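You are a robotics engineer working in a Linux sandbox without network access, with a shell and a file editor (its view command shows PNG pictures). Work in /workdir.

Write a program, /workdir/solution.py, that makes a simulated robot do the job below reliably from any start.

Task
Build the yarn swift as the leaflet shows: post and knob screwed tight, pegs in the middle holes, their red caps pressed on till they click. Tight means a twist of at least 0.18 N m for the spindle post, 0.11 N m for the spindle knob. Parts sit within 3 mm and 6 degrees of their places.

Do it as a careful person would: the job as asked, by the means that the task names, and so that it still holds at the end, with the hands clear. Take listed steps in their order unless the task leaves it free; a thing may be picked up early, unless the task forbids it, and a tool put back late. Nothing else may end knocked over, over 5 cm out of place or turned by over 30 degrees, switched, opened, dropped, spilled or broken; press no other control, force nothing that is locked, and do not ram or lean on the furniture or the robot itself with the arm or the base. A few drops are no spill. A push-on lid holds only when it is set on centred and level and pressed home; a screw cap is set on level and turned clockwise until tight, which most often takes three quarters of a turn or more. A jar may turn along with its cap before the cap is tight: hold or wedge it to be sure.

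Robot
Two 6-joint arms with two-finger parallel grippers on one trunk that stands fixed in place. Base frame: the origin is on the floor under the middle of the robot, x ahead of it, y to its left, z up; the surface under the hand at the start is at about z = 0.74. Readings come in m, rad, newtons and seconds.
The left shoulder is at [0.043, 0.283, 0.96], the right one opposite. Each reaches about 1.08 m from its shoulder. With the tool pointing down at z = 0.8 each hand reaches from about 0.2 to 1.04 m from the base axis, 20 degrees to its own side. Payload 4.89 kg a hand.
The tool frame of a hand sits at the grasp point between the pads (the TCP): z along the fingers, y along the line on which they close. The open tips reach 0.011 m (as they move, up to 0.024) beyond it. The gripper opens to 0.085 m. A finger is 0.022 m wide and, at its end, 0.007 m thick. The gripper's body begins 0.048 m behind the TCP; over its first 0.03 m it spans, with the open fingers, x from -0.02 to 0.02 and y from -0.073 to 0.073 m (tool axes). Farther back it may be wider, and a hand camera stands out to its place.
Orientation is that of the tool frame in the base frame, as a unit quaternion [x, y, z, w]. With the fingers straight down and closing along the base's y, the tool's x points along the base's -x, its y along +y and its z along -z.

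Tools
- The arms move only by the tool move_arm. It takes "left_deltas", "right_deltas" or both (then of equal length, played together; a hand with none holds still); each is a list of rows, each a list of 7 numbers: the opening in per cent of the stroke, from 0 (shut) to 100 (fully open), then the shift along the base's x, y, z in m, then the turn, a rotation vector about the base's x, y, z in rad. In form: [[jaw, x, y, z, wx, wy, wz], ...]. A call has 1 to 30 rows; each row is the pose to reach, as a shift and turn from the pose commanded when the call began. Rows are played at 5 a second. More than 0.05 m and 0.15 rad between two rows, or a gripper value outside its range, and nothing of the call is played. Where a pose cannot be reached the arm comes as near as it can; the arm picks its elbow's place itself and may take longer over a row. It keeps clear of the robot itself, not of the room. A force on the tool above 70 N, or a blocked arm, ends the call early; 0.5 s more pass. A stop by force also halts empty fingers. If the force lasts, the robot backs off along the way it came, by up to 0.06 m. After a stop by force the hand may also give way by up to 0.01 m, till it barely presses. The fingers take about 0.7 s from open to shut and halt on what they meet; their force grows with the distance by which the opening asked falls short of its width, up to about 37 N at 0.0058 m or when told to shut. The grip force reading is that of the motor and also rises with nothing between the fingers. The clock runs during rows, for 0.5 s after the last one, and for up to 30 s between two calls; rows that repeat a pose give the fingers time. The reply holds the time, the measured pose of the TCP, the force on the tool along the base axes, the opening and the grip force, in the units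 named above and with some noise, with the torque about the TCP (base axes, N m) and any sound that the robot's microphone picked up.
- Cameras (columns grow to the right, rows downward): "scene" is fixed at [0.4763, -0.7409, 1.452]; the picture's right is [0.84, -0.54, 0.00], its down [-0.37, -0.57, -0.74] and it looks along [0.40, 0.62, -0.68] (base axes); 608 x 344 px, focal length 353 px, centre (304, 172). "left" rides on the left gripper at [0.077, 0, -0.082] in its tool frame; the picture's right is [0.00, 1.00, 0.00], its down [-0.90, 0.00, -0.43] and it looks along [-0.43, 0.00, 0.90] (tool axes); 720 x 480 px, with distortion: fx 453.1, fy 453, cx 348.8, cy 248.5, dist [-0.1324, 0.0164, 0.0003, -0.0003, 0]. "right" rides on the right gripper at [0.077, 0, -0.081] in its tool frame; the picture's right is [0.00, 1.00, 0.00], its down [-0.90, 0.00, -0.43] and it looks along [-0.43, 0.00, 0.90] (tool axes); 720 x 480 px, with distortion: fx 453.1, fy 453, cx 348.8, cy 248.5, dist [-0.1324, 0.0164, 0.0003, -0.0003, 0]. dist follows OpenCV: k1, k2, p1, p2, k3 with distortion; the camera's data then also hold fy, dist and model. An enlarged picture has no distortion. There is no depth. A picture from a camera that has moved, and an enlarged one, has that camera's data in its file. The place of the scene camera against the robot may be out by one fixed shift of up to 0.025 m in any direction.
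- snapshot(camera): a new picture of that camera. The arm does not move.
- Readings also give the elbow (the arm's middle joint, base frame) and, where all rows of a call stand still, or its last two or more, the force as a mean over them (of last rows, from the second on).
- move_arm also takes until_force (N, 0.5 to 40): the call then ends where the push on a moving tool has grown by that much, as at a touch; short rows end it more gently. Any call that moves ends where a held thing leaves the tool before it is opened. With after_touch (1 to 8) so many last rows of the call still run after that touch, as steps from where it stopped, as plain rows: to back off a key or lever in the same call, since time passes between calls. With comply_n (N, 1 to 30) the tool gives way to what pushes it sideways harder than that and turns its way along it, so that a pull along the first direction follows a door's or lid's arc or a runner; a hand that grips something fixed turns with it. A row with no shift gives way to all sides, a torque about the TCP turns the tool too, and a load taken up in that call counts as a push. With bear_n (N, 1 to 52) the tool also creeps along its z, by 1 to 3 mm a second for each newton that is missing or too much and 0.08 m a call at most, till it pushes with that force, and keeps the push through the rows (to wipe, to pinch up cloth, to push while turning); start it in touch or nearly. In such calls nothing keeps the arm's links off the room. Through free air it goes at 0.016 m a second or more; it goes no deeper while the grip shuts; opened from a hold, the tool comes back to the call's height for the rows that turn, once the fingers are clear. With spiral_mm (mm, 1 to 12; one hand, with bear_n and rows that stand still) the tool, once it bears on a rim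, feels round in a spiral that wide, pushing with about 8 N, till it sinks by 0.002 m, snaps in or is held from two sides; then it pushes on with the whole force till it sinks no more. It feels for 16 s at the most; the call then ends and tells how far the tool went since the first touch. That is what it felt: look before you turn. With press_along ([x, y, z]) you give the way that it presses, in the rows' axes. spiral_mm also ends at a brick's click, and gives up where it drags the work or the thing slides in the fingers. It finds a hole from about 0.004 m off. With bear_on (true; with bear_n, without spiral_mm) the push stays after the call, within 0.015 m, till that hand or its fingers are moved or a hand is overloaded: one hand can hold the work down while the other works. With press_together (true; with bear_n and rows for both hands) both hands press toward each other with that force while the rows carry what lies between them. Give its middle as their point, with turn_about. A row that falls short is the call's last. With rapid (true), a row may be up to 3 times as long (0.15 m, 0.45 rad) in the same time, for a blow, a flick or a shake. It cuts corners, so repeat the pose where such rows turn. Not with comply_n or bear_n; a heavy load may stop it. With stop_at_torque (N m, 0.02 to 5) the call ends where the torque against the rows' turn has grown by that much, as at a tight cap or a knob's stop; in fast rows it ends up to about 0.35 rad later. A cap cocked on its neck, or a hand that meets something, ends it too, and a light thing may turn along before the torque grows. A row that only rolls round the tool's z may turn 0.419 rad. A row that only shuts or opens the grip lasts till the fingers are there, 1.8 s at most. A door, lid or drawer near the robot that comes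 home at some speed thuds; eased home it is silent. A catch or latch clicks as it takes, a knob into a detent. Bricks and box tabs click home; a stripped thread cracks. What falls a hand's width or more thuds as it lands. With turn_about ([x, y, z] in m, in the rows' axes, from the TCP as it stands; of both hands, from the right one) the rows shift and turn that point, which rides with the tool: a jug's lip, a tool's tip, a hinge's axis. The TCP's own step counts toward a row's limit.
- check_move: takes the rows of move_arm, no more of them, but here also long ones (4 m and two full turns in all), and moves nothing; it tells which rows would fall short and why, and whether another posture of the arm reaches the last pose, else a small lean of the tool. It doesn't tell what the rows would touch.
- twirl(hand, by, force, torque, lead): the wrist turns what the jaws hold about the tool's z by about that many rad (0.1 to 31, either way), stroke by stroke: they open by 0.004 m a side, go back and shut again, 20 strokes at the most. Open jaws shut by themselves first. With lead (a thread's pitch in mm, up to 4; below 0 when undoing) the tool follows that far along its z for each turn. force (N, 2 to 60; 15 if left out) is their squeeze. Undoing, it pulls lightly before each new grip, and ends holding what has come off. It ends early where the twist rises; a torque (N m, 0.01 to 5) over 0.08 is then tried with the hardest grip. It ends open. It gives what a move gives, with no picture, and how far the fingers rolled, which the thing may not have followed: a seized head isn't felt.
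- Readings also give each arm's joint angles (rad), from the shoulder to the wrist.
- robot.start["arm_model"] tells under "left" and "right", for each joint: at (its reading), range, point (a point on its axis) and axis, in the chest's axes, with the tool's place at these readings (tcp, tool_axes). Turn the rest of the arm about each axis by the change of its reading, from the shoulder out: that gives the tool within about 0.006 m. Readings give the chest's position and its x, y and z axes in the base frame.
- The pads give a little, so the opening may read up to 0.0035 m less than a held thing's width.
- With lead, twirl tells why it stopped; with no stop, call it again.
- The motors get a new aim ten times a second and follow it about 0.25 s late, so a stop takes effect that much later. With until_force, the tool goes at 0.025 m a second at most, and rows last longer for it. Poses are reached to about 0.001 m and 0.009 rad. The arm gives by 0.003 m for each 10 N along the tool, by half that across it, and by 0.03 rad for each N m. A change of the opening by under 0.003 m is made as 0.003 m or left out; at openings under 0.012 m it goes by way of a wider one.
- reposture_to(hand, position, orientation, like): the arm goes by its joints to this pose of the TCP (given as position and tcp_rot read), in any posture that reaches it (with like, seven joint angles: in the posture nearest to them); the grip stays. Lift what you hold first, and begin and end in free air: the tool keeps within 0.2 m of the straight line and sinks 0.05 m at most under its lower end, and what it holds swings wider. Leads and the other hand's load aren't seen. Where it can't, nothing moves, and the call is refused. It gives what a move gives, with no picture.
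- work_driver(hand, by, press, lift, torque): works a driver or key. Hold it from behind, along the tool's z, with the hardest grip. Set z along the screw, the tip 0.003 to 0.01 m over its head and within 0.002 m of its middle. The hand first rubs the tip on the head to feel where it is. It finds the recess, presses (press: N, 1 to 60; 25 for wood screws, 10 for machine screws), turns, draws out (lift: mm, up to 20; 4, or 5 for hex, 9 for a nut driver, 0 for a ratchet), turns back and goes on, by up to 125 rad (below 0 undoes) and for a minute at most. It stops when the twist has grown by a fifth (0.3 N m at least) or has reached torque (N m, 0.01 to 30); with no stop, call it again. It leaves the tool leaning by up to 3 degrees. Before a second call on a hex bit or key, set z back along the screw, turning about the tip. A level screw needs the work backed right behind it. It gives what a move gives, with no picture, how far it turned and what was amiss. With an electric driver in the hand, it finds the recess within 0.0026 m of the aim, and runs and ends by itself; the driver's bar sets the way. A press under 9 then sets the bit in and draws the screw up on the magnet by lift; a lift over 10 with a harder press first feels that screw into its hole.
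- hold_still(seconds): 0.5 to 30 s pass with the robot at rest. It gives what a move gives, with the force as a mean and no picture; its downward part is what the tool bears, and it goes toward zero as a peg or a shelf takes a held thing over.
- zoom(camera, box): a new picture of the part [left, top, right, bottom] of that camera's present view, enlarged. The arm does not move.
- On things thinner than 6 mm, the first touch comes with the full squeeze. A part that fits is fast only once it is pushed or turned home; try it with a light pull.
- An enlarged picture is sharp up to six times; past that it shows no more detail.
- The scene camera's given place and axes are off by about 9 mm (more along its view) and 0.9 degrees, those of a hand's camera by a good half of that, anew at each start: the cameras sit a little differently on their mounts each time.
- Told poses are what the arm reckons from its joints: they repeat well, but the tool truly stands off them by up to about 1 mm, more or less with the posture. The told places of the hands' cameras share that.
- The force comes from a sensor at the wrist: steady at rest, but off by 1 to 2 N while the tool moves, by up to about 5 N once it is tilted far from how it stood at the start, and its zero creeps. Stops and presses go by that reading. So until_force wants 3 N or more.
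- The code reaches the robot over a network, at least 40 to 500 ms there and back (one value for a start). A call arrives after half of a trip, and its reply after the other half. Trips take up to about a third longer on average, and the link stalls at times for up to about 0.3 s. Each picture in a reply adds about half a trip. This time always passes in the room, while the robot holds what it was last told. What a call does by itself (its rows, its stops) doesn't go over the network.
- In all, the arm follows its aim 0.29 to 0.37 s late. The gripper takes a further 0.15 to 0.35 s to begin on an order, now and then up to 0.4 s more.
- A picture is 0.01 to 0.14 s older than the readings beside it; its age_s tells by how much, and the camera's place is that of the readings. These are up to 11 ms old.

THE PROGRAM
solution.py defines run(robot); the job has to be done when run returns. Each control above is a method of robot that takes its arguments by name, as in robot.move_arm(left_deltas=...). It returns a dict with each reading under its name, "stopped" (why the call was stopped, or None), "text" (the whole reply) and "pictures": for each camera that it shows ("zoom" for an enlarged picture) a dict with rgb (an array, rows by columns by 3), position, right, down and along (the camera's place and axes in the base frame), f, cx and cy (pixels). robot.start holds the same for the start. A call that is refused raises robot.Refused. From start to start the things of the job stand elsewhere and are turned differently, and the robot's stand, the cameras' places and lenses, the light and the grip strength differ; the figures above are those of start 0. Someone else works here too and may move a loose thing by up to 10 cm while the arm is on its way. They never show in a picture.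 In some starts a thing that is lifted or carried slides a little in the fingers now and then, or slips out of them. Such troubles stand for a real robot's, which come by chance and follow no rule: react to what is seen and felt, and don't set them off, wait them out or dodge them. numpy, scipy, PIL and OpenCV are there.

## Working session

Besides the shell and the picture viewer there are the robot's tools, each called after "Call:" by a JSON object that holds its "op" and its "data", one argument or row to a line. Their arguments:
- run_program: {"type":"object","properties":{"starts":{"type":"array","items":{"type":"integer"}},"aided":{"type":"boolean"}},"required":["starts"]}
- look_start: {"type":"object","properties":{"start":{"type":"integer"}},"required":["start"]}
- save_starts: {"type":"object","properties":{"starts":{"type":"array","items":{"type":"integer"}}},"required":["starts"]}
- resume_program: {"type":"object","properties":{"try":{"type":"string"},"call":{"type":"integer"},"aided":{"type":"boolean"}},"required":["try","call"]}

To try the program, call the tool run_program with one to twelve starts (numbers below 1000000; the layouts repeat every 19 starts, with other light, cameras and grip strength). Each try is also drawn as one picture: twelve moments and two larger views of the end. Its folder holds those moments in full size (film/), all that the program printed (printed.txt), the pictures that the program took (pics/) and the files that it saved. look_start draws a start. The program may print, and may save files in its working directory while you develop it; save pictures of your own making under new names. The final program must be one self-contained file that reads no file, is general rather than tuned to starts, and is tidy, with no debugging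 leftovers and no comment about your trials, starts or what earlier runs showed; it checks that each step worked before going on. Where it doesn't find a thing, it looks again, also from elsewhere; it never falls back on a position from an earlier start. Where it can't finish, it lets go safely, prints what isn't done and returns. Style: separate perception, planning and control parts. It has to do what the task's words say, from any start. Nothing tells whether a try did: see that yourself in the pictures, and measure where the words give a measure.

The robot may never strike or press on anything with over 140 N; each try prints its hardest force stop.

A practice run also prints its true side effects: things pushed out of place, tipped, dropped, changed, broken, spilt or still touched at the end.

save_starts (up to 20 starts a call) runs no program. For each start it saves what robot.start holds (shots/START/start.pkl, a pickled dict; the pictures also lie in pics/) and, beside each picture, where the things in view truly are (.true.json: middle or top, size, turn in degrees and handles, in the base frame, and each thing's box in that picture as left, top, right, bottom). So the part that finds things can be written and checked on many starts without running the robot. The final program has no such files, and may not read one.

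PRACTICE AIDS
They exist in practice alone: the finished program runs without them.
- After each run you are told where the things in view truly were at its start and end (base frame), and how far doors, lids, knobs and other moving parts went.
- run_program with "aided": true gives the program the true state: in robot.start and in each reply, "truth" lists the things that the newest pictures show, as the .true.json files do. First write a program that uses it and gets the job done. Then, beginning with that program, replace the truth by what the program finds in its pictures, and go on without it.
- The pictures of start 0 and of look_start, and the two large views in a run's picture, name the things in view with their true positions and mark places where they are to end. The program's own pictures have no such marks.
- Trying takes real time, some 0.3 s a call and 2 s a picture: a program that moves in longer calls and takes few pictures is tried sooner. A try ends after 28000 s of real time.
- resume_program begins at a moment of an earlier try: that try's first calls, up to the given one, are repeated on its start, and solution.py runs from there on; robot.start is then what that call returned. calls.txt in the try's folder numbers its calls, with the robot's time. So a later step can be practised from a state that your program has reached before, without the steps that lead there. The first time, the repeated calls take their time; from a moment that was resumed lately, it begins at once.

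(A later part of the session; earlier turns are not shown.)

```bash
cd /workdir && sed -n 330,660p src/c_planning.py
```

```text
    return hover


def viewpoint(arm, point, distance, aside=0.0, tilt=0.0, twist=np.eye(3)):
    """A pose from which the hand's camera sees a point, as upright as the arm's reach allows; or None."""
    for slant in np.arange(0, 0.8, 0.1):
        rotation = tool_rotation(arm.bearing(point), slant + tilt) @ twist
        tool = pose(point - rotation @ (0.02, aside, distance), rotation)
        if posture_cost(arm, tool) < 0.6:
            return tool
    return None


def line_between(start, end, step, angle=0.08):
    """Poses on the straight way from one to another, with both ends."""
    change = change_between(start, end)
    count = int(max(np.linalg.norm(change[:3]) / step, np.linalg.norm(change[3:]) / angle)) + 1
    return [changed(start, change * share) for share in np.linspace(0, 1, count + 1)]


def path_cost(arm, room, tools, opening):
    gap = room.gap_along(arm, tools, hand_spheres(round(opening, 3)))
    return 60 * max(0.0, 0.015 - gap) if gap > LEAST_GAP else np.inf


def descent_cost(arm, room, tool, opening, height):
    return path_cost(arm, room, line_between(tool, hover_over(arm, tool, height), 0.02), opening)


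def picks(arms, room, part, grasps):
    """The ways to take a part that are in reach and free, as cost, arm and grasp, the easiest first."""
    options = [(posture_cost(arm, grasp.at(part.frame)) + grasp.cost, arm, grasp) for arm in arms for grasp in grasps]
    for cost, arm, grasp in sorted(options, key=lambda option: option[0]):
        if cost == np.inf:
            return
        cost += descent_cost(arm, room, grasp.at(part.frame), grasp.opening, HOVER)
        if cost < np.inf:
            yield cost, arm, grasp


def best_goal(arm, room, grasp, goals, rise):
    """The cost and pose of the best of the goals for a part in this grasp; goals come with costs of their own."""
    options = [(posture_cost(arm, goal @ grasp.tool) + cost, goal) for goal, cost in goals]
    best = (np.inf, None)
    for cost, goal in sorted(options, key=lambda option: option[0])[:16]:
        if cost >= best[0] - 0.1:
            break
        cost += descent_cost(arm, room, goal @ grasp.tool, grasp.width + RELEASE_PLAY, rise)
        best = min(best, (cost, goal), key=lambda option: option[0])
    return best


@dataclass
class Move:
    """One part goes to a goal: into a seat, or without one to another place on the table."""
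    part: Part
    arm: Arm
    grasp: Grasp
    goal: np.ndarray
    cost: float
    seat: Seat = None
    drag: list = None       # the part's poses on its way, where it is not lifted


def cheapest(moves):
    return min((move for move in moves if move is not None and move.cost < np.inf),
               key=lambda move: move.cost, default=None)


def plan_move(options, room, part, goals, rise, seat=None):
    """The best move that joins one of the ways to take a part with one of the goals, or None."""
    best, since = None, 0
    for cost, arm, grasp in options:
        if best is None or cost < best.cost - 0.2:
            placing, goal = best_goal(arm, room, grasp, goals, rise)
            best = cheapest([best, Move(part, arm, grasp, goal, cost + placing, seat)])
        since += best is not None
        if since > 40:
            break
    return best


# --------------------------------------------------------------------------------------
# Choosing the next move
# --------------------------------------------------------------------------------------

WALLS = [box((0.2, -1.0, 0.5), (1.6, -0.82, 2.0)), box((1.38, -1.0, 0.5), (1.6, 1.0, 2.0))]


def stretch(arm, point):
    """How far a point lies beyond the arm's easy reach with the fingers down."""
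    return max(0.0, np.linalg.norm(point[:2] - arm.shoulder[:2]) - 0.86)


def seat_spheres(seats, site):
    return np.vstack([placed_spheres(seat.kind, site @ seat.place) for seat in seats])


class Planner:
    """Decides from the scene what to move next, with which arm and to where."""

    def __init__(self, scene, arms):
        self.scene, self.arms = scene, arms

    def room(self, without=(), more=()):
        return Room(self.scene.solids(without) + WALLS + list(more), self.scene.table_edge)

    def seat_for(self, part):
        return next(seat for seat in self.scene.seats if seat.kind == part.kind and seat.part is None)

    def built_before(self, seat, rotor):
        """The solids of all that has yet to be built before a seat has its turn, for a pose of the swift's arms."""
        earlier = self.scene.seats[:self.scene.seats.index(seat)]
        return [solid for other in earlier if other.part is None
                for solid in Part(other.kind, (rotor if other.turns else self.scene.base) @ other.place).solids()]

    def choose_site(self):
        """The pose of the swift: in easy reach, clear of what is fixed, with few parts in the way."""
        scene = self.scene
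        bars = [seat for seat in scene.seats if seat.kind in BARS]
        movable = [part for part in scene.in_state("loose") if part.kind not in ("washer", "peg")]
        fixed = scene.solids(movable)
        peg_arm = min(self.arms, key=lambda arm: np.linalg.norm(arm.shoulder - scene.one("rack").frame[:3, 3]))
        best = (np.inf, None)
        for x, y, yaw in itertools.product(np.arange(0.11, 0.2, 0.015) + scene.table_edge, np.arange(-0.12, 0.11, 0.02),
                                           np.radians([30, 45, 60, 120, 135, 150])):
            site = upright(x, y, yaw=yaw)
            foot = seat_spheres(bars[:2], site)
            cost = 12 * sum(stretch(arm, site[:3, 3]) for arm in self.arms)
            cost += 12 * max(stretch(peg_arm, hole) for hole in to_world(site, HOLE_PLACES))
            if cost < best[0] and foot[:, 0].min() > scene.table_edge + 0.01:
                cost += 40 * (0.07 - clearance(seat_spheres(bars, site), fixed, 0.07))
                cost += 0.25 * sum(clearance(foot, part.solids()) < 0.025
                                   for part in movable if part.kind != "lower base")
                best = min(best, (cost, site), key=lambda option: option[0])
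        return best[1]

    def to_seat(self, part, seat, options=None, room=None):
        """The best way to put a part into a seat, or None; options are the ways to take it."""
        room = room or self.room([part])
        options = options or picks(self.arms, room, part, grasps_to_seat(part))
        place = shifted(self.scene.place_of(seat), UP * (4.5 * MM if part.kind == "washer" else 0))
        return plan_move(options, room, part, [(twin, 0.0) for twin in twins(part.kind, place)], seat.entry + 0.02, seat)

    def handy_at(self, part, frame):
        """Tell whether a part could go from this pose into its seat when its turn comes."""
        seat, there = self.seat_for(part), Part(part.kind, frame)
        room = self.room([part], self.built_before(seat, self.scene.rotor))
        if not stands(there):
            return any(picks(self.arms, room, there, grasps_to_table(there)))
        return any(self.to_seat(there, seat, [option], room)
                   for option in itertools.islice(picks(self.arms, room, there, grasps_to_seat(there)), 40))

    def keep_off(self, part):
        """What a part that is put by has to keep away from: the other things and the swift's ground."""
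        site = self.scene.base
        ground = [box((-ARM_LENGTH / 2, -BASE_WIDTH / 2, 0), (ARM_LENGTH / 2, BASE_WIDTH / 2, 0.1))
                  .placed(site @ upright(0, 0, 0, yaw)) for yaw in (0, np.pi / 2)]
        return self.scene.solids([part]) + ground

    def free_spots(self, part, poses_at):
        """Poses to put a part by in, with their costs, the best first; poses_at gives those for an x and y."""
        solids, edge = self.keep_off(part), self.scene.table_edge
        spots = []
        for x, y in itertools.product(np.arange(edge + 0.04, 0.96, 0.03), np.arange(-0.66, 0.7, 0.03)):
            reach = min(stretch(arm, np.array([x, y])) for arm in self.arms)
            for frame in poses_at(x, y) if reach < 0.02 else []:
                spheres = placed_spheres(part.kind, frame)
                margin = spheres[:, 0].min() - edge
                gap = clearance(spheres, solids, 0.06) if margin > 0.015 else 0
                if gap > 0.02:
                    distance = np.linalg.norm((x, y) - part.frame[:2, 3])
                    spots.append((frame, 2 * distance + 30 * reach + 25 * (0.06 - gap) + 8 * max(0, 0.07 - margin)))
        return sorted(spots, key=lambda spot: spot[1])

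    def put_by(self, part, options=None):
        """The best way to lift a part to a handier place, or None; one that is upside down is laid on its side."""
        def standing(x, y):
            return [upright(x, y, yaw=yaw) for yaw in (np.arange(6) * np.pi / 6 if part.kind in BARS else [0.0])]

        def on_its_side(x, y):
            return [lying(part.kind, x, y, yaw) for yaw in np.arange(8) * np.pi / 4]

        room = self.room([part])
        options = options or list(itertools.islice(picks(self.arms, room, part, grasps_to_table(part)), 60))
        if not options:
            return None
        if part.kind == "peg":
            spots = [(hole, 0.0) for hole in rack_seats(self.scene.one("rack").frame) if not self.scene.occupied(hole)]
        else:
            spots = self.free_spots(part, on_its_side if part.frame[2, 2] < -0.5 else standing)
        handy = (spot for spot in spots[:150] if self.handy_at(part, spot[0]))
        while some := list(itertools.islice(handy, 6)):
            goals = [(twin, cost) for frame, cost in some for twin in twins(part.kind, frame)]
            if move := plan_move(options, room, part, goals, HOVER):
                return move
        return None

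    def put_back(self, arm, part, grasp):
        """A way to get a held part out of the hand: to where it came from, or to some free place; or None."""
        options, goals = [(0.0, arm, grasp)], [(twin, 0.0) for twin in twins(part.kind, part.origin)]
        return plan_move(options, self.room(), part, goals, HOVER) or self.put_by(part, options)

    def drag(self, part):
        """The shortest way to pull a bar over the table to a handier place, or None."""
        room, solids = self.room([part]), self.keep_off(part)
        options = list(itertools.islice(picks(self.arms, room, part, grasps_to_drag(part)), 12))
        least = min(0.008, clearance(placed_spheres(part.kind, part.frame), room.solids) - MM)
        shifts = itertools.product((0.04, 0.07, 0.11, 0.16, 0.22), (0, 0.25, -0.25, 0.5, -0.5), np.arange(12) * np.pi / 6)
        for length, yaw, direction in sorted(shifts, key=lambda shift: shift[0] + 0.15 * abs(shift[1])) if options else []:
            goal = shifted(part.frame @ upright(0, 0, 0, yaw), length * heading(direction))
            way, spheres = line_between(part.frame, goal, 0.015, 0.06), placed_spheres(part.kind, goal)
            if (spheres[:, 0].min() < self.scene.table_edge - 0.02 or clearance(spheres, solids) < 0.025
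                    or any(clearance(placed_spheres(part.kind, frame), room.solids) < least for frame in way)
                    or not self.handy_at(part, goal)):
                continue
            for cost, arm, grasp in options:
                tools = drag_tools(grasp, way)
                if (path_cost(arm, room, tools, grasp.width)
                        + descent_cost(arm, room, tools[-1], grasp.width + RELEASE_PLAY, HOVER) < np.inf):
                    return Move(part, arm, grasp, goal, cost, drag=way)
        return None

    def shift(self, part):
        return self.put_by(part) or (self.drag(part) if part.kind in BARS and stands(part) else None)

    def arms_at(self, rotor):
        """The solids of all that turns on the spindle, for a pose of the swift's arms."""
        return [solid for seat in self.scene.built(True) for solid in Part(seat.kind, rotor @ seat.place).solids()]

    def spin(self, angle):
        """A way to turn the swift's arms on their spindle by hand, or None."""
        seats = self.scene.built(True)
        parts = [seat.part for seat in seats]
        rotors = [self.scene.rotor @ upright(0, 0, 0, a) for a in np.linspace(0, angle, int(abs(angle) / 0.06) + 2)]
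        around = self.scene.solids(self.scene.in_state("built"))
        if any(clearance(seat_spheres(seats, rotor), around) < 5 * MM for rotor in rotors[1:]):
            return None
        for seat in seats[:2]:
            grasps = upright_grasps(seat.kind, TILTS, (0.075, -0.075, 0.185, -0.185))
            way = [rotor @ seat.place for rotor in rotors]
            for cost, arm, grasp in picks(self.arms, self.room([seat.part]), seat.part, grasps):
                tools = drag_tools(grasp, way)
                after = self.room(parts, self.arms_at(rotors[-1]))
                if (path_cost(arm, self.room(parts), tools, grasp.width)
                        + descent_cost(arm, after, tools[-1], grasp.width + 0.016, HOVER) < np.inf):
                    return Move(seat.part, arm, grasp, way[-1], cost, seat, way)
        return None

    def align_arms(self):
        """The move that turns the swift's arms back over its foot, or None."""
        askew = wrap(yaw_of(self.scene.rotor) - yaw_of(self.scene.base), np.pi)
        return self.spin(np.clip(-askew, -0.8, 0.8)) if abs(askew) > 0.06 else None

    def covered(self, part, rotor):
        """Tell whether the swift would keep the hands from a part when its turn comes, with its arms at a pose."""
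        coming = self.built_before(self.seat_for(part), rotor)
        room = self.room([part] + [seat.part for seat in self.scene.built(True)], coming + self.arms_at(rotor))
        return not any(picks(self.arms, room, part, grasps_to_table(part)))

    def free_up(self, part):
        """A move that makes a part handier: of the part itself, or else of what hems it in."""
        if move := self.shift(part):
            return move
        for angle in (0.4, -0.4, 0.75, -0.75) if self.scene.built(True) else ():
            if not self.covered(part, self.scene.rotor @ upright(0, 0, 0, angle)) and (move := self.spin(angle)):
                return move
        spheres = placed_spheres(part.kind, part.frame)
        gaps = [(clearance(spheres, other.solids(), 0.1), other) for other in self.scene.in_state("loose")
                if other is not part and other.kind not in ("peg", "washer")]
        for gap, other in sorted(gaps, key=lambda pair: pair[0]):
            if gap < 0.1 and (move := self.shift(other)):
                return move
        raise Trouble(f"there is no way to take the {part.kind}")

    def clear_ground(self, seat):
        """A move that has to come before a seat is filled, or None.

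        The foot needs its ground, the arms must not cover what is still needed, and they have to
        stand over the foot so that it bears the push on the caps.
        """
        scene = self.scene
        loose = [part for part in scene.in_state("loose") if part.kind != seat.kind or part.kind not in BARS]
        if seat in scene.seats[:2]:
            foot = seat_spheres([other for other in scene.seats[:2] if other.part is None], scene.base)
            for part in loose:
                if clearance(foot, part.solids()) < 0.02:
                    return self.free_up(part)
        askew = wrap(yaw_of(scene.rotor) - yaw_of(scene.base), np.pi)
        if seat.kind == "lower arm" or abs(askew) > 0.2:
            for part in loose:
                if part.kind not in BARS and self.covered(part, scene.base) and (move := self.shift(part)):
                    return move
        return self.align_arms() if seat.kind in ("peg", "cap") else None

    def fastening(self, seat):
        """The move that screws down or presses home what already sits in a seat."""
        for cost, arm, grasp in picks(self.arms, self.room([seat.part]), seat.part, grasps_to_seat(seat.part)):
            return Move(seat.part, arm, grasp, seat.part.frame, cost, seat)
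        raise Trouble(f"there is no way to get at the {seat.kind}")

    def next_move(self):
        """The move that takes the job on, or None when it is done."""
        seats = self.scene.open_seats()
        if not seats:
            return self.align_arms()
        for seat in seats:
            if seat.part is not None:
                return self.fastening(seat)
        parts = [part for part in self.scene.all_of(seats[0].kind) if part.state == "loose"]
        if not parts:
            raise Trouble(f"a {seats[0].kind} is missing")
        return (self.clear_ground(seats[0]) or cheapest(self.to_seat(part, seat) for part in parts for seat in seats)
                or self.free_up(parts[0]))


def drag_tools(grasp, way):
    """The tool's poses that take a bar along a way over the table; a lean is given up bit by bit."""
    tip = change_between(np.eye(4), grasp.tip)
    return [frame @ changed(np.eye(4), tip * share) @ grasp.tool for frame, share in zip(way, np.linspace(1, 0, len(way)))]
```

```bash
cd /workdir && cat src/d_control.py; cat exp/note.py exp/go.py build.sh res.sh
```

```text
# ======================================================================================
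# Control
# ======================================================================================

ROLL_RANGE = 2.8
THREAD_PITCH = 1 * MM
SQUEEZE = 8 * MM


class Hand:
    """One arm with its gripper and camera."""

    def __init__(self, robot, side):
        self.robot, self.side, self.arm = robot, side, Arm(side)
        self.mount = np.zeros(6)
        self.load, self.grasp = None, None
        self.sounds = ""
        self.read(robot.start)
        self.opening = min(self.width, JAW_STROKE)
        self.forget_aim()
        self.first_picture, self.first_tool = robot.start["pictures"][side], self.tool

    # Readings

    def read(self, reply):
        self.tool = pose(reply[self.side + "_position"], Rotation.from_quat(reply[self.side + "_tcp_rot"]).as_matrix())
        self.force = np.array(reply[self.side + "_contact_force"])
        self.torque = np.array(reply[self.side + "_wrist_torque"])
        self.width = reply[self.side + "_width"]
        self.sounds += reply.get("heard") or ""
        if self.load is not None:
            self.load.frame = self.tool @ inverse(self.grasp.tool)

    def forget_aim(self):
        """Rows count from the commanded pose; where a call has moved that, take the measured one."""
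        self.aim, self.aim_readings = self.tool.copy(), 1

    def refine_aim(self):
        """After a move through free air the measured pose tells a little more of the commanded one."""
        self.aim_readings = min(self.aim_readings + 1, 10)
        error = change_between(self.aim, self.tool)
        far_off = np.linalg.norm(error[:3]) > 3 * MM or np.linalg.norm(error[3:]) > 0.03
        self.aim = changed(self.aim, error / (1 if far_off else self.aim_readings))

    @property
    def posture(self):
        posture = self.arm.posture(self.tool, 0.6)
        if posture is None:
            raise Trouble(f"the {self.side} arm is in an unknown posture")
        return posture

    @property
    def pads(self):
        """The point between the pads, near their tips."""
        return to_world(self.tool, (0, 0, finger_reach(self.width) - 0.01))

    def carried(self):
        """Spheres for the gripper and its load, in the tool frame."""
        spheres = [hand_spheres(round(self.width, 3))]
        if self.load is not None:
            spheres.append(placed_spheres(self.load.kind, inverse(self.grasp.tool)))
        return np.vstack(spheres)

    # Pictures

    def view_of(self, picture):
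        return View(picture, self.mount, [solid.placed(self.tool) for solid in finger_solids(self.width)])

    def snapshot(self):
        return self.view_of(self.robot.snapshot(camera=self.side)["pictures"][self.side])

    def close_up(self, point, radius):
        """An enlarged picture of a ball about a point."""
        lens = View(self.first_picture, self.mount)
        local = to_world(self.first_tool, to_local(self.tool, point))
        half = np.clip(radius * lens.pixels_per_metre(local), lens.size[1] / 12, lens.size[1] / 2 - 1)
        half = half * lens.size / lens.size[1]
        middle = np.clip(lens.project(local), half, lens.size - half)
        corners = np.rint(np.concatenate([middle - half, middle + half])).astype(int).tolist()
        return self.view_of(self.robot.zoom(camera=self.side, box=corners)["pictures"]["zoom"])

    def views_of(self, part):
        """Close pictures of a part."""
        solids = SHAPES[part.kind].solids
        ends = [solid.frame[2, 3] + side * solid.half[2] for solid in solids for side in (-1, 1)]
        middle = to_world(part.frame, (0, 0, (min(ends) + max(ends)) / 2))
        return [self.close_up(middle, max(np.ptp(ends) / 2 + 0.012, 0.033))] + ([self.snapshot()] if part.kind in BARS else [])

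    # Moves

    def play(self, tools, **options):
        """Move through tool poses in one call; tell why it stopped early, if it did."""
        jaw = float(np.clip(100 * self.opening / JAW_STROKE, 0, 100))
        rows = [[jaw, *change_between(self.aim, tool).tolist()] for tool in tools]
        try:
            reply = self.robot.move_arm(**{self.side + "_deltas": rows}, **options)
        except self.robot.Refused as refusal:
            raise Trouble(f"a move was refused: {refusal}") from refusal
        self.read(reply)
        if reply["stopped"] and "on the row's line" in reply["stopped"]:
            line = tools[-1][:3, 3] - self.aim[:3, 3]
            self.aim = shifted(self.aim, line * ((self.tool[:3, 3] - self.aim[:3, 3]) @ line) / (line @ line + 1e-12))
        elif reply["stopped"] or "bear_n" in options:
            self.forget_aim()
        else:
            self.aim = tools[-1].copy()
        if self.load is not None and self.width < self.grasp.width - 5 * MM:
            part, self.load = self.load, None
            part.state = "lost"
            raise Trouble(f"the {part.kind} left the {self.side} hand")
        return reply["stopped"]

    def follow(self, stops):
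        """Go through postures in free air, starting and ending gently."""
        step, angle = (0.02, 0.08) if self.load is not None else (0.036, 0.125)
        way = stops[:1] + [posture for a, b in zip(stops, stops[1:]) for posture in self.arm.sweep(a, b, step, angle)]
        way = [(way[0] + way[1]) / 2, *way[1:-1], (way[-2] + way[-1]) / 2, way[-1], way[-1]]
        for first in range(0, len(way), 20):
            if stopped := self.play([self.arm.tool(posture) for posture in way[first:first + 20]]):
                raise Trouble(f"the {self.side} arm was stopped: {stopped}")
        self.refine_aim()

    def slide(self, goal, step=0.012, **options):
        """Go to a pose in a straight line; tell why the move stopped early, if it did."""
        step = max(step, np.linalg.norm(goal[:3, 3] - self.aim[:3, 3]) / 28)
        return self.play(line_between(self.aim, goal, step)[1:] + [goal], **options)

    def rise(self, height=HOVER, step=0.012):
        self.slide(hover_over(self.arm, self.aim, height), step)

    def lower(self, goal, start, end):
        """Bring the load down from one height over a pose to another, or till it touches; tell the height reached."""
        self.slide(shifted(goal @ self.grasp.tool, UP * start))
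        self.slide(shifted(goal @ self.grasp.tool, UP * end), 2 * MM, until_force=4)
        note(" lowered", (self.load.frame - goal)[:3, 3] * 1000, self.force, self.torque)
        return self.load.frame[2, 3] - goal[2, 3]

    def feel_for_hole(self, goal):
        """Circle with a light push till the load sinks; tell its height over a pose."""
        self.play([self.aim] * 5, bear_n=8, spiral_mm=3)
        note(" SPIRAL", (self.load.frame - goal)[:3, 3] * 1000, self.force, self.torque)
        return self.load.frame[2, 3] - goal[2, 3]

    def press_till_snap(self, most):
        """Push down step by step, till a snap is heard or the force is too high or grows no more; tell if it snapped."""
        idle, force = self.force[2], 0.0
        while "snap" not in self.sounds and force < most and self.aim[2, 3] > self.tool[2, 3] - 0.03:
            self.slide(shifted(self.aim, -UP * 2 * MM))
            before, force = force, self.force[2] - idle
            note(" press", self.tool[2, 3] * 1000, force)
            if force < before + 0.8 and (before > 8 or self.tool[2, 3] < TABLE_Z + 0.17):
                break
        return "snap" in self.sounds

    # The grip

    def set_jaws(self, opening):
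        self.opening = opening
        self.play([self.aim] * 2)

    def grip(self, width):
        """Shut the fingers hard; tell whether they found this width."""
        self.set_jaws(width - SQUEEZE)
        return -4 * MM < self.width - width < 2 * MM

    def take_on(self, part, grasp):
        """Count a gripped part as the load; the pads have drawn it to their middle and set it square."""
        pads = to_local(self.tool, self.pads)
        change = inverse(self.tool) @ grasp.at(part.frame)
        rotation = turn((0, 1, 0), np.arctan2(change[0, 2], change[2, 2]))
        between_pads = pose(to_world(change, pads) * (1, 0, 1) - rotation @ pads, rotation)
        self.load, self.grasp = part, grasp
        part.origin, part.state = part.frame, "held"
        self.hold_at(self.tool @ between_pads @ inverse(grasp.tool))

    def hold_at(self, frame):
        self.load.frame, self.grasp = frame, replace(self.grasp, tool=inverse(frame) @ self.tool)

    def let_go(self, frame):
        """Leave the load at a pose and open the fingers."""
        part, self.load = self.load, None
        part.settle(frame)
        self.set_jaws(self.grasp.width + RELEASE_PLAY)

    # Screwing

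    def roll_to(self, roll, step, **options):
        """Turn about the tool's own axis; tell why the turn stopped early, if it did."""
        angle = roll - self.posture[5]
        angles = np.linspace(0, angle, min(int(abs(angle) / step) + 2, 30))[1:]
        return self.play([self.aim @ upright(0, 0, 0, a) for a in (*angles, angle)], **options)

    def regrip(self, point, roll):
        """Open, turn the wrist to a roll and shut again with the tool at a point; tell the idle wrist's twist."""
        self.set_jaws(self.grasp.width + 0.01)
        self.slide(shifted(self.aim, UP * 8 * MM))
        self.forget_aim()
        self.roll_to(roll, 0.4)
        self.refine_aim()
        self.slide(pose(point, self.aim[:3, :3]))
        idle = self.torque[2]
        if not self.grip(self.grasp.width):
            raise Trouble("what is being screwed has left the fingers")
        return idle

    def tighten(self, twist, idle):
        """Push down and turn on in small steps until a twist is felt twice; tell the second greatest one."""
        felt = [0.0, 0.0]
        self.slide(shifted(self.aim, -UP * 6 * MM), 2 * MM)
        while len(felt) < 22 and sorted(felt)[-2] < twist and max(felt) < 1.4 * twist:
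            self.play([self.aim @ upright(0, 0, 0, 0.04)] * 3)
            felt.append(self.torque[2] - idle)
            note(" tighten", self.posture[5], felt[-1], self.force, self.tool[2, 3] * 1000)
        self.slide(shifted(self.aim, UP * 5 * MM), 2 * MM)
        return max(sorted(felt)[-2], max(felt) / 1.4)

    def screw(self, run, twist):
        """Screw down what the fingers hold, by about a run, until it resists with more than a twist.

        The push during each stroke pins the work to the table.
        """
        start, travel = self.tool[:3, 3], 0.0
        while travel < run + 3 * MM:
            roll = self.posture[5]
            resists = self.roll_to(ROLL_RANGE, 0.2, bear_n=8, stop_at_torque=0.08)
            travel += (self.posture[5] - roll) / (2 * np.pi) * THREAD_PITCH
            note(" stroke", bool(resists), travel * 1000, (self.tool[:3, 3] - start) * 1000, self.force, self.torque)
            if resists:
                if self.tighten(1.4 * twist, self.regrip(start - UP * travel, -1.0)) > 1.2 * twist:
                    return
                travel += 0.13 * THREAD_PITCH
            self.regrip(start - UP * travel, -ROLL_RANGE)
        raise Trouble("the thread does not come tight")

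import pickle, base64, traceback, time, zlib
np.set_printoptions(suppress=True,precision=2,linewidth=200)
class Spy:
    calls=0; t=0
    def __init__(self,robot): self._r=robot; self.start=robot.start; self.Refused=robot.Refused
    def __getattr__(self,name):
        f=getattr(self._r,name)
        def g(**k):
            r=f(**k); Spy.calls+=1; Spy.t=r.get('time_s',Spy.t)
            if r.get('heard'): note('  HEARD',r['heard'])
            if r.get('stopped') and not ({'until_force','bear_n'}&set(k)): note('  STOPPED',r['stopped'])
            return r
        return g
def note(*a):
    with open('log.txt','a') as f: print(Spy.calls,*[round(float(x),3) if isinstance(x,(float,np.floating)) else x for x in a],file=f)
def save_state(w):
    c=w.scene
    st=dict(calls=Spy.calls,parts=[(p.frame,p.state,p.origin) for p in c.parts],seats=[None if s.part is None else c.parts.index(s.part) for s in c.seats],fast=[s.fast for s in c.seats],
      leaf=None if c.leaflet is None else (c.leaflet.frame,c.leaflet.half),
      plain={k:v for k,v in vars(c).items() if isinstance(v,(np.ndarray,float,int,bool,str,type(None)))},
      hands={s:dict(mount=h.mount,aim=h.aim,opening=h.opening,aim_readings=h.aim_readings,first_tool=h.first_tool,
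         first_picture={k:(v if k!='rgb' else np.zeros_like(v)) for k,v in h.first_picture.items()},
         load=None if h.load is None else c.parts.index(h.load),grasp=None if h.grasp is None else dict(vars(h.grasp))) for s,h in w.hands.items()})
    open(f'state_{Spy.calls}.z','wb').write(zlib.compress(pickle.dumps(st))); note('STATE',round(Spy.t))
def load_state(robot,blob):
    st=pickle.loads(zlib.decompress(base64.b64decode(blob))); robot.start.setdefault('pictures',{})
    for s in st['hands']: robot.start['pictures'][s]=st['hands'][s]['first_picture']
    w=Builder(robot); c=w.scene; Spy.calls=st['calls']; vars(c).update(st['plain'])
    for p,(f,s,o) in zip(c.parts,st['parts']): p.frame,p.state,p.origin=f,s,o
    for s,i in zip(c.seats,st['seats']): s.part=None if i is None else c.parts[i]
    for s,f in zip(c.seats,st.get('fast',[i is not None for i in st['seats']])): s.fast=f
    c.leaflet=None if st['leaf'] is None else Solid(*st['leaf'])
    for s,d in st['hands'].items():
        h=w.hands[s]; vars(h).update(d); h.load=None if d['load'] is None else c.parts[d['load']]; h.grasp=None if d['grasp'] is None else Grasp(**d['grasp'])
    return w
def begin(robot):
    robot=Spy(robot)
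    if 'BLOB' in globals(): return load_state(robot,BLOB)
    w=Builder(robot); w.first_look(); w.scene.move_swift(*[w.planner.choose_site()]*2); note('site',w.scene.base[:2,3],yaw_of(w.scene.base)); save_state(w); return w
MOST_TROUBLES=7
def run(robot):
    try:
        w=begin(robot)
        try: w.build(); note('BUILT'); print('BUILT')
        except Trouble as e: note('GAVE UP',e)
        w.stand_clear()
    except Exception: note('CRASH',traceback.format_exc()); print(traceback.format_exc()[-600:])
#!/bin/bash
# build.sh [extra file]: concatenates src into solution.py; with an extra file, appends it (experiments)
cd /workdir; cat src/[a-e]_*.py $@ > solution.py; python3 -c "import ast;ast.parse(open('/workdir/solution.py').read())"
#!/bin/bash
# res.sh runfolder call exp.py : builds a solution that resumes from a saved state
cd /workdir; echo "BLOB='$(base64 -w0 runs/$1/state_$2.z)'" > /tmp/blob.py; ./build.sh exp/note.py /tmp/blob.py ${3:-exp/go.py}
```

```bash
cd /workdir && sed -n 1,330p src/b_perception.py
```

```text
# ======================================================================================
# Perception
# ======================================================================================

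OFF_TABLE, TABLE, RED, BRASS, DARK_WOOD, LIGHT_WOOD, WHITE, GREY, OTHER = range(9)


class View:
    """One picture with its camera; mount corrects the camera's told place and axes."""

    def __init__(self, picture, mount=np.zeros(6), fingers=()):
        self.rgb = picture["rgb"]
        self.fingers = list(fingers)
        self.focal = np.array([picture["f"], picture.get("fy", picture["f"])])
        self.centre = np.array([picture["cx"], picture["cy"]])
        self.size = np.array(self.rgb.shape[1::-1])
        self.lens = np.zeros(5) if picture.get("dist") is None else np.array(picture["dist"])
        left, _, right = np.linalg.svd(np.column_stack([picture[k] for k in ("right", "down", "along")]))
        self.told = pose(picture["position"], left @ right)
        self.mount_on(mount)
        self._tensors, self._materials = {}, None

    def mount_on(self, mount):
        self.frame = self.told @ pose(mount[:3], Rotation.from_rotvec(mount[3:6]).as_matrix())
        self.eye = self.frame[:3, 3]

    def project(self, points):
        local = to_local(self.frame, points)
        depth = np.maximum(local[..., 2], 0.01)
        x, y = np.clip(local[..., 0] / depth, -1.4, 1.4), np.clip(local[..., 1] / depth, -1.4, 1.4)
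        k1, k2, p1, p2, k3 = self.lens
        r2 = x * x + y * y
        gain = 1 + r2 * (k1 + r2 * (k2 + r2 * k3))
        bent = np.stack([x * gain + 2 * p1 * x * y + p2 * (r2 + 2 * x * x),
                         y * gain + 2 * p2 * x * y + p1 * (r2 + 2 * y * y)], -1)
        return bent * self.focal + self.centre

    def pixels_per_metre(self, points):
        return self.focal[0] / np.maximum(to_local(self.frame, points)[..., 2], 0.01)

    def sees(self, points, solids=(), margin=-0.4 * MM, finger_margin=2 * MM):
        pixels = self.project(points)
        seen = ((pixels > 4) & (pixels < self.size - 5)).all(-1) & (to_local(self.frame, points)[..., 2] > 0.03)
        for solid, grown in [(s, finger_margin) for s in self.fingers] + [(s, margin) for s in solids]:
            seen[seen] = ~solid.hides(self.eye, points[seen], grown)
        return seen

    def colours(self, blur):
        """Redness, blueness and brightness, as logarithms: light and shade only shift them."""
        logs = np.log(cv2.GaussianBlur(self.rgb.astype(np.float32), (0, 0), blur) + 8)
        return np.dstack([logs[..., 0] - logs[..., 1], logs[..., 2] - logs[..., 1], logs[..., 1]])

    def edge_strength(self, pixels, normals, blur=1.0):
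        """How fast the colour changes along the normals, scaled to the height of a step."""
        blur = max(1.0, round(float(blur) * 2) / 2)
        if blur not in self._tensors:
            colours = self.colours(blur) * np.float32([2.0, 1.3, 0.6])
            dx, dy = (cv2.Sobel(colours, cv2.CV_32F, i, 1 - i) * (blur + 1) / 4 for i in (1, 0))
            self._tensors[blur] = np.dstack([(dx * dx).sum(2), (dx * dy).sum(2), (dy * dy).sum(2)])
        pixels = pixels.astype(np.float32)
        tensor = cv2.remap(self._tensors[blur], pixels[..., 0], pixels[..., 1], cv2.INTER_LINEAR)
        nx, ny = normals[:, :1], normals[:, 1:]
        across = tensor[..., 0] * nx * nx + 2 * tensor[..., 1] * nx * ny + tensor[..., 2] * ny * ny
        along = tensor[..., 0] + tensor[..., 2] - across
        return np.sqrt(np.maximum(across - along, 0))

    def materials(self):
        """Label each pixel by its colour against the table's; only the table top is labelled."""
        if self._materials is None:
            colours = self.colours(0.8)
            green = (colours[..., 0] + colours[..., 1] < -0.22) & (colours[..., 1] < -0.05) & (colours[..., 0] < 0)
            labels = np.full(green.shape, OFF_TABLE, np.uint8)
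            if green.mean() > 0.03:
                labels[:] = OTHER
                red, blue, light = np.moveaxis(colours - np.median(colours[green], 0), -1, 0)
                labels[(red > 0.11) & (light > -0.15)] = LIGHT_WOOD
                labels[(red > 0.1) & (red < 0.28) & (blue > 0.05) & (light <= -0.15)] = GREY
                labels[(red > 0.05) & (red < 0.26) & (blue > 0.13) & (light > 0.05)] = WHITE
                labels[(red > 0.33) & (red + blue > 0.2) & (light < 0.08)] = DARK_WOOD
                labels[(red > 0.25) & (blue < -0.45)] = BRASS
                labels[red > 0.68] = RED
                labels[(np.abs(red) < 0.1) & (np.abs(blue) < 0.12)] = TABLE
                labels[~convex_cover(labels == TABLE, 3000)] = OFF_TABLE
            self._materials = labels
        return self._materials


def convex_cover(mask, least_area):
    """The convex hull of all large patches of a mask."""
    opened = cv2.morphologyEx(mask.astype(np.uint8), cv2.MORPH_OPEN, np.ones((5, 5), np.uint8))
    contours, _ = cv2.findContours(opened, cv2.RETR_EXTERNAL, cv2.CHAIN_APPROX_SIMPLE)
    large = [contour for contour in contours if cv2.contourArea(contour) > least_area]
    cover = np.zeros(mask.shape, np.uint8)
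    if large:
        cv2.fillConvexPoly(cover, cv2.convexHull(np.concatenate(large)), 1)
    return cover > 0


# --------------------------------------------------------------------------------------
# Fitting a shape's edges to pictures
# --------------------------------------------------------------------------------------

def circle_samples(x, z, radius, spacing):
    angles = np.linspace(0, 2 * np.pi, int(np.clip(2 * np.pi * radius / spacing, 20, 64)), endpoint=False)
    outward = np.column_stack([np.cos(angles), np.sin(angles), np.zeros_like(angles)])
    return outward * radius + (x, 0, z), np.cross(UP, outward), outward


def line_samples(start, end, spacing):
    length = np.linalg.norm(end - start)
    count = int(np.ceil(length / spacing))
    shares = (np.arange(count) + 0.5) / count
    return start + shares[:, None] * (end - start), np.tile((end - start) / length, (count, 1))


def profile_samples(profile, eye, spacing):
    """The contour of a turned surface as it is seen from the eye."""
    closed = np.vstack([[0, profile[0, 1]], profile, [0, profile[-1, 1]]])
    steps = np.diff(closed, axis=0)
    normals = np.column_stack([steps[:, 1], -steps[:, 0]])
    samples = []
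    for i, (radius, z) in enumerate(profile):
        points, tangents, outward = circle_samples(0, z, radius, spacing)
        facing = [((eye - points) * (outward * n[0] + UP * n[1])).sum(1) > 0 for n in normals[i:i + 2]]
        samples.append((points[facing[0] != facing[1]], tangents[facing[0] != facing[1]]))
    for (r0, z0), (r1, z1), (out, up) in zip(profile, profile[1:], normals[1:]):
        cosine = (out * r0 + up * (z0 - eye[2])) / (out * np.hypot(*eye[:2]) + 1e-12)
        if abs(cosine) < 1 and z1 - z0 > 1.5 * MM:
            for side in (-1, 1):
                outward = heading(np.arctan2(eye[1], eye[0]) + side * np.arccos(cosine))
                samples.append(line_samples(outward * r0 + UP * z0, outward * r1 + UP * z1, spacing))
    return samples


def visible_edges(view, members, frame, obstacles):
    """Points on the visible edges of shapes that sit at fixed offsets from a frame.

    Gives the points in that frame, their pixels and the edges' normals in the picture.
    """
    own, points, tangents, owners = [], [], [], []
    for shape, offset in members:
        eye = to_local(frame @ offset, view.eye)
        spacing = max(1.2 * MM, 2.5 * np.linalg.norm(eye) / view.focal[0])
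        samples = [(-1, line_samples(start, end, 3 * spacing)) for start, end in shape.lines]
        samples += [(-1, circle_samples(*rim, spacing)) for rim in shape.rims]
        for i, profile in enumerate(shape.profiles):
            samples += [(len(own) + i, sample) for sample in profile_samples(profile, eye, spacing)]
        for owner, sample in samples:
            points.append(to_world(offset, sample[0]))
            tangents.append(sample[1] @ offset[:3, :3].T)
            owners.append(np.full(len(sample[0]), owner))
        own += [solid.placed(frame @ offset) for solid in shape.solids]
    points, tangents, owners = np.concatenate(points), np.concatenate(tangents), np.concatenate(owners)
    seen = view.sees(to_world(frame, points), obstacles)
    for i, solid in enumerate(own):
        seen &= (owners == i) | ~solid.hides(view.eye, to_world(frame, points), -0.3 * MM)
    points, tangents = points[seen], tangents[seen]
    pixels = view.project(to_world(frame, points))
    along = view.project(to_world(frame, points + tangents * MM)) - pixels
    normals = along[:, ::-1] * (1, -1) / (np.linalg.norm(along, axis=1, keepdims=True) + 1e-9)
    return points, pixels, normals


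EDGE_FLOOR = 0.07


def match_edges(view, pixels, normals, reach):
    """The offset in pixels of the best edge along each normal, and whether there is one."""
    steps = np.linspace(-1, 1, int(np.clip(4 * reach.max(), 9, 61)))
    offsets = reach[:, None] * steps
    strength = view.edge_strength(pixels[:, None] + normals[:, None] * offsets[..., None], normals,
                                  np.median(reach) / 8)
    peaks = (strength[:, 1:-1] >= strength[:, :-2]) & (strength[:, 1:-1] >= strength[:, 2:])
    merit = peaks * np.minimum(strength[:, 1:-1], 0.6) * np.exp(-0.7 * steps[1:-1] ** 2)
    rows, best = np.arange(len(pixels)), merit.argmax(1) + 1
    before, at, after = (strength[rows, best + k] for k in (-1, 0, 1))
    fraction = 0.5 * (before - after) / np.minimum(before - 2 * at + after, -1e-9)
    found = (merit.max(1) > 0) & (at > EDGE_FLOOR)
    return reach * (steps[best] + np.clip(fraction, -1, 1) * (steps[1] - steps[0])), found


@dataclass
class Fit:
    frame: np.ndarray
    support: float      # share of the visible edges that the pictures confirm
    count: int


def search_shift(views, members, frame, obstacles, directions, reach, grid=25):
    """Shift a frame within a plane to where the pictures show its edges best; also give the score."""
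    steps = np.linspace(-reach, reach, grid)
    shifts = np.array(list(itertools.product(steps, steps))) @ directions
    total, count = np.zeros(len(shifts)), 1
    for view in views:
        points, _, normals = visible_edges(view, members, frame, obstacles)
        if len(points):
            thin = slice(None, None, len(points) // 250 + 1)
            world = to_world(frame, points[thin])
            blur = np.median(view.pixels_per_metre(world)) * (steps[1] - steps[0]) * 0.6
            strength = view.edge_strength(view.project(world[:, None] + shifts), normals[thin], blur)
            total, count = total + np.minimum(strength, 0.35).sum(0), count + len(world)
    return shifted(frame, shifts[total.argmax()]), total.max() / count


def fit_shape(views, members, frame, spread, obstacles=(), axes=np.eye(3), search=0.0, reach=3 * MM):
    """Fit the pose of shapes to the edges in pictures.

    spread tells how unsure the pose is: three shifts and three turns, along the given axes.
    """
    spread, prior = np.array(spread, float), frame
    free = spread > 0
    if search:
        plane = axes.T[np.argsort(-spread[:3], kind="stable")[:2]]
        frame, _ = search_shift(views, members, frame, obstacles, plane, search)
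    basis = np.kron(np.eye(2), axes)[:, free]
    support, count = 0.0, 0
    for reach in (reach, reach * 0.7, reach * 0.5, 1.0 * MM, 0.7 * MM, 0.7 * MM):
        rows, errors, sizes, count = [], [], [], 0
        for view in views:
            points, pixels, normals = visible_edges(view, members, frame, obstacles)
            if len(points) < 3:
                continue
            world = to_world(frame, points)
            scale = view.pixels_per_metre(world)
            offsets, found = match_edges(view, pixels, normals, np.maximum(reach * scale, 2.0))
            slope = np.column_stack([((view.project(world + step) - pixels) * normals).sum(1) / 1e-4
                                     for step in np.eye(3) * 1e-4])
            rows.append(np.hstack([slope, np.cross(world - frame[:3, 3], slope)])[found] @ basis)
            errors.append(offsets[found])
            sizes.append(np.maximum(0.25 * reach * scale, 0.5)[found])
            count += len(points)
        if sum(map(len, errors)) < 8:
            return Fit(frame, 0.0, count)
        rows, errors, sizes = np.concatenate(rows), np.concatenate(errors), np.concatenate(sizes)
        moved = change_between(prior, frame) @ basis
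        stiffness = np.diag(spread[free] ** -2.0)
        step = np.zeros(free.sum())
        for _ in range(5):
            weights = min(1, 20 / len(errors)) / (sizes ** 2 + (errors - rows @ step) ** 2)
            weighted = rows.T * weights
            step = np.linalg.solve(weighted @ rows + stiffness, weighted @ errors - stiffness @ moved)
        frame = changed(frame, basis @ step)
        support = float((np.abs(errors - rows @ step) < 2.2 * sizes).sum() / count)
    return Fit(frame, support, count)


def fit_likeliest(views, members, guesses, directions, reach, spread, obstacles=(), axes=np.eye(3)):
    """Shift each guess to where it fits the pictures best, refine the likeliest and give the best fit."""
    scored = [search_shift(views, members, guess, obstacles, directions, reach) for guess in guesses]
    likeliest = sorted(scored, key=lambda pair: -pair[1])[:4]
    return max((fit_shape(views, members, frame, spread, obstacles, axes, reach=reach / 3) for frame, _ in likeliest),
               key=lambda fit: fit.support)


def alone(kind):
    return [(SHAPES[kind], np.eye(4))]


ON_TABLE = (5 * MM, 5 * MM, 0, 0, 0, 0.1)
LEVEL = np.eye(3)[:2]


# --------------------------------------------------------------------------------------
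# Searching the table
# --------------------------------------------------------------------------------------

class TopView:
    """The materials on a level plane over the table, pooled from several views."""
    CELL = 2.5 * MM

    def __init__(self, views, obstacles=(), z=TABLE_Z + 0.016, xs=(0.45, 1.35), ys=(-0.85, 0.9)):
        grid = np.meshgrid(np.arange(*xs, self.CELL), np.arange(*ys, self.CELL), [z], indexing="ij")
        self.points = np.stack(grid, -1)[:, :, 0]
        votes = np.zeros(self.points.shape[:2] + (OTHER + 1,), np.float32)
        for view in views:
            seen = view.sees(self.points, obstacles, 3 * MM, 6 * MM)
            pixels = np.rint(view.project(self.points[seen])).astype(int)
            rays = self.points[seen] - view.eye
            steepness = (rays[:, 2] / np.linalg.norm(rays, axis=1)) ** 4
            votes[(*np.nonzero(seen), view.materials()[pixels[:, 1], pixels[:, 0]])] += steepness
        self.seen = votes.sum(2) > 0
        self.shares = votes / np.maximum(votes.sum(2, keepdims=True), 1e-6)

    def erase(self, solids, margin):
        """Take known things out of the further search."""
        for solid in solids:
            level = self.points.copy()
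            level[..., 2] = solid.frame[2, 3]
            self.shares[solid.distance(level) < margin] = 0

    def best_place(self, materials, length, width, ring=8 * MM):
        """Where a patch of this size fills best and its surround least: score, x, y and yaw.

        Without a width the patch is a disc as wide as length.
        """
        filled = self.shares[..., list(materials)].sum(2)
        count = int(np.hypot(length, width or 0) / 2 / self.CELL + ring / self.CELL) + 2
        x, y = np.mgrid[-count:count + 1, -count:count + 1] * self.CELL
        best = (-1.0, 0.0, 0.0, 0.0)
        for yaw in np.arange(0, np.pi, width / length / 2) if width else [0.0]:
            along, across = x * np.cos(yaw) + y * np.sin(yaw), y * np.cos(yaw) - x * np.sin(yaw)
            out = np.maximum(abs(along) - length / 2, abs(across) - width / 2) if width else np.hypot(x, y) - length / 2
            inside, around = out < 0, (out > 3 * MM) & (out < 3 * MM + ring)
            kernel = inside / inside.sum() - around / around.sum()
            score = cv2.filter2D(filled, -1, kernel.astype(np.float32), borderType=cv2.BORDER_CONSTANT)
            cell = np.unravel_index(score.argmax(), score.shape)
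            best = max(best, (float(score[cell]), *self.points[cell][:2], yaw))
        return best


def find_table_edge(views):
    """The x of the table's front edge."""
    top = TopView(views, z=TABLE_Z, ys=(-0.4, 0.4))
    return float(top.points[np.argmax(top.shares[..., TABLE].mean(1) > 0.4), 0, 0])


def find_leaflet(views):
    """The leaflet as a slab that leans back from its lower edge, or None."""
    top = TopView(views, z=TABLE_Z, xs=(0.8, 1.3), ys=(-0.65, 0.65))
    covered = (top.seen & (top.shares[..., TABLE] < 0.5)).astype(np.uint8)
    broad = cv2.morphologyEx(covered, cv2.MORPH_OPEN, cv2.getStructuringElement(cv2.MORPH_ELLIPSE, (31, 31)))
    paper = convex_cover(covered & cv2.dilate(broad, np.ones((9, 9), np.uint8)), 2000)
    if not paper.any():
        return None
    contour = cv2.findContours(paper.astype(np.uint8), cv2.RETR_EXTERNAL, cv2.CHAIN_APPROX_NONE)[0][0]
    corners = cv2.approxPolyDP(contour, 4, True)[:, 0]
    corners = top.points[corners[:, 1], corners[:, 0]]
    sides = [(a, b) for a, b in zip(corners, np.roll(corners, 1, 0)) if abs(a[1] - b[1]) > max(abs(a[0] - b[0]), 0.15)]
```

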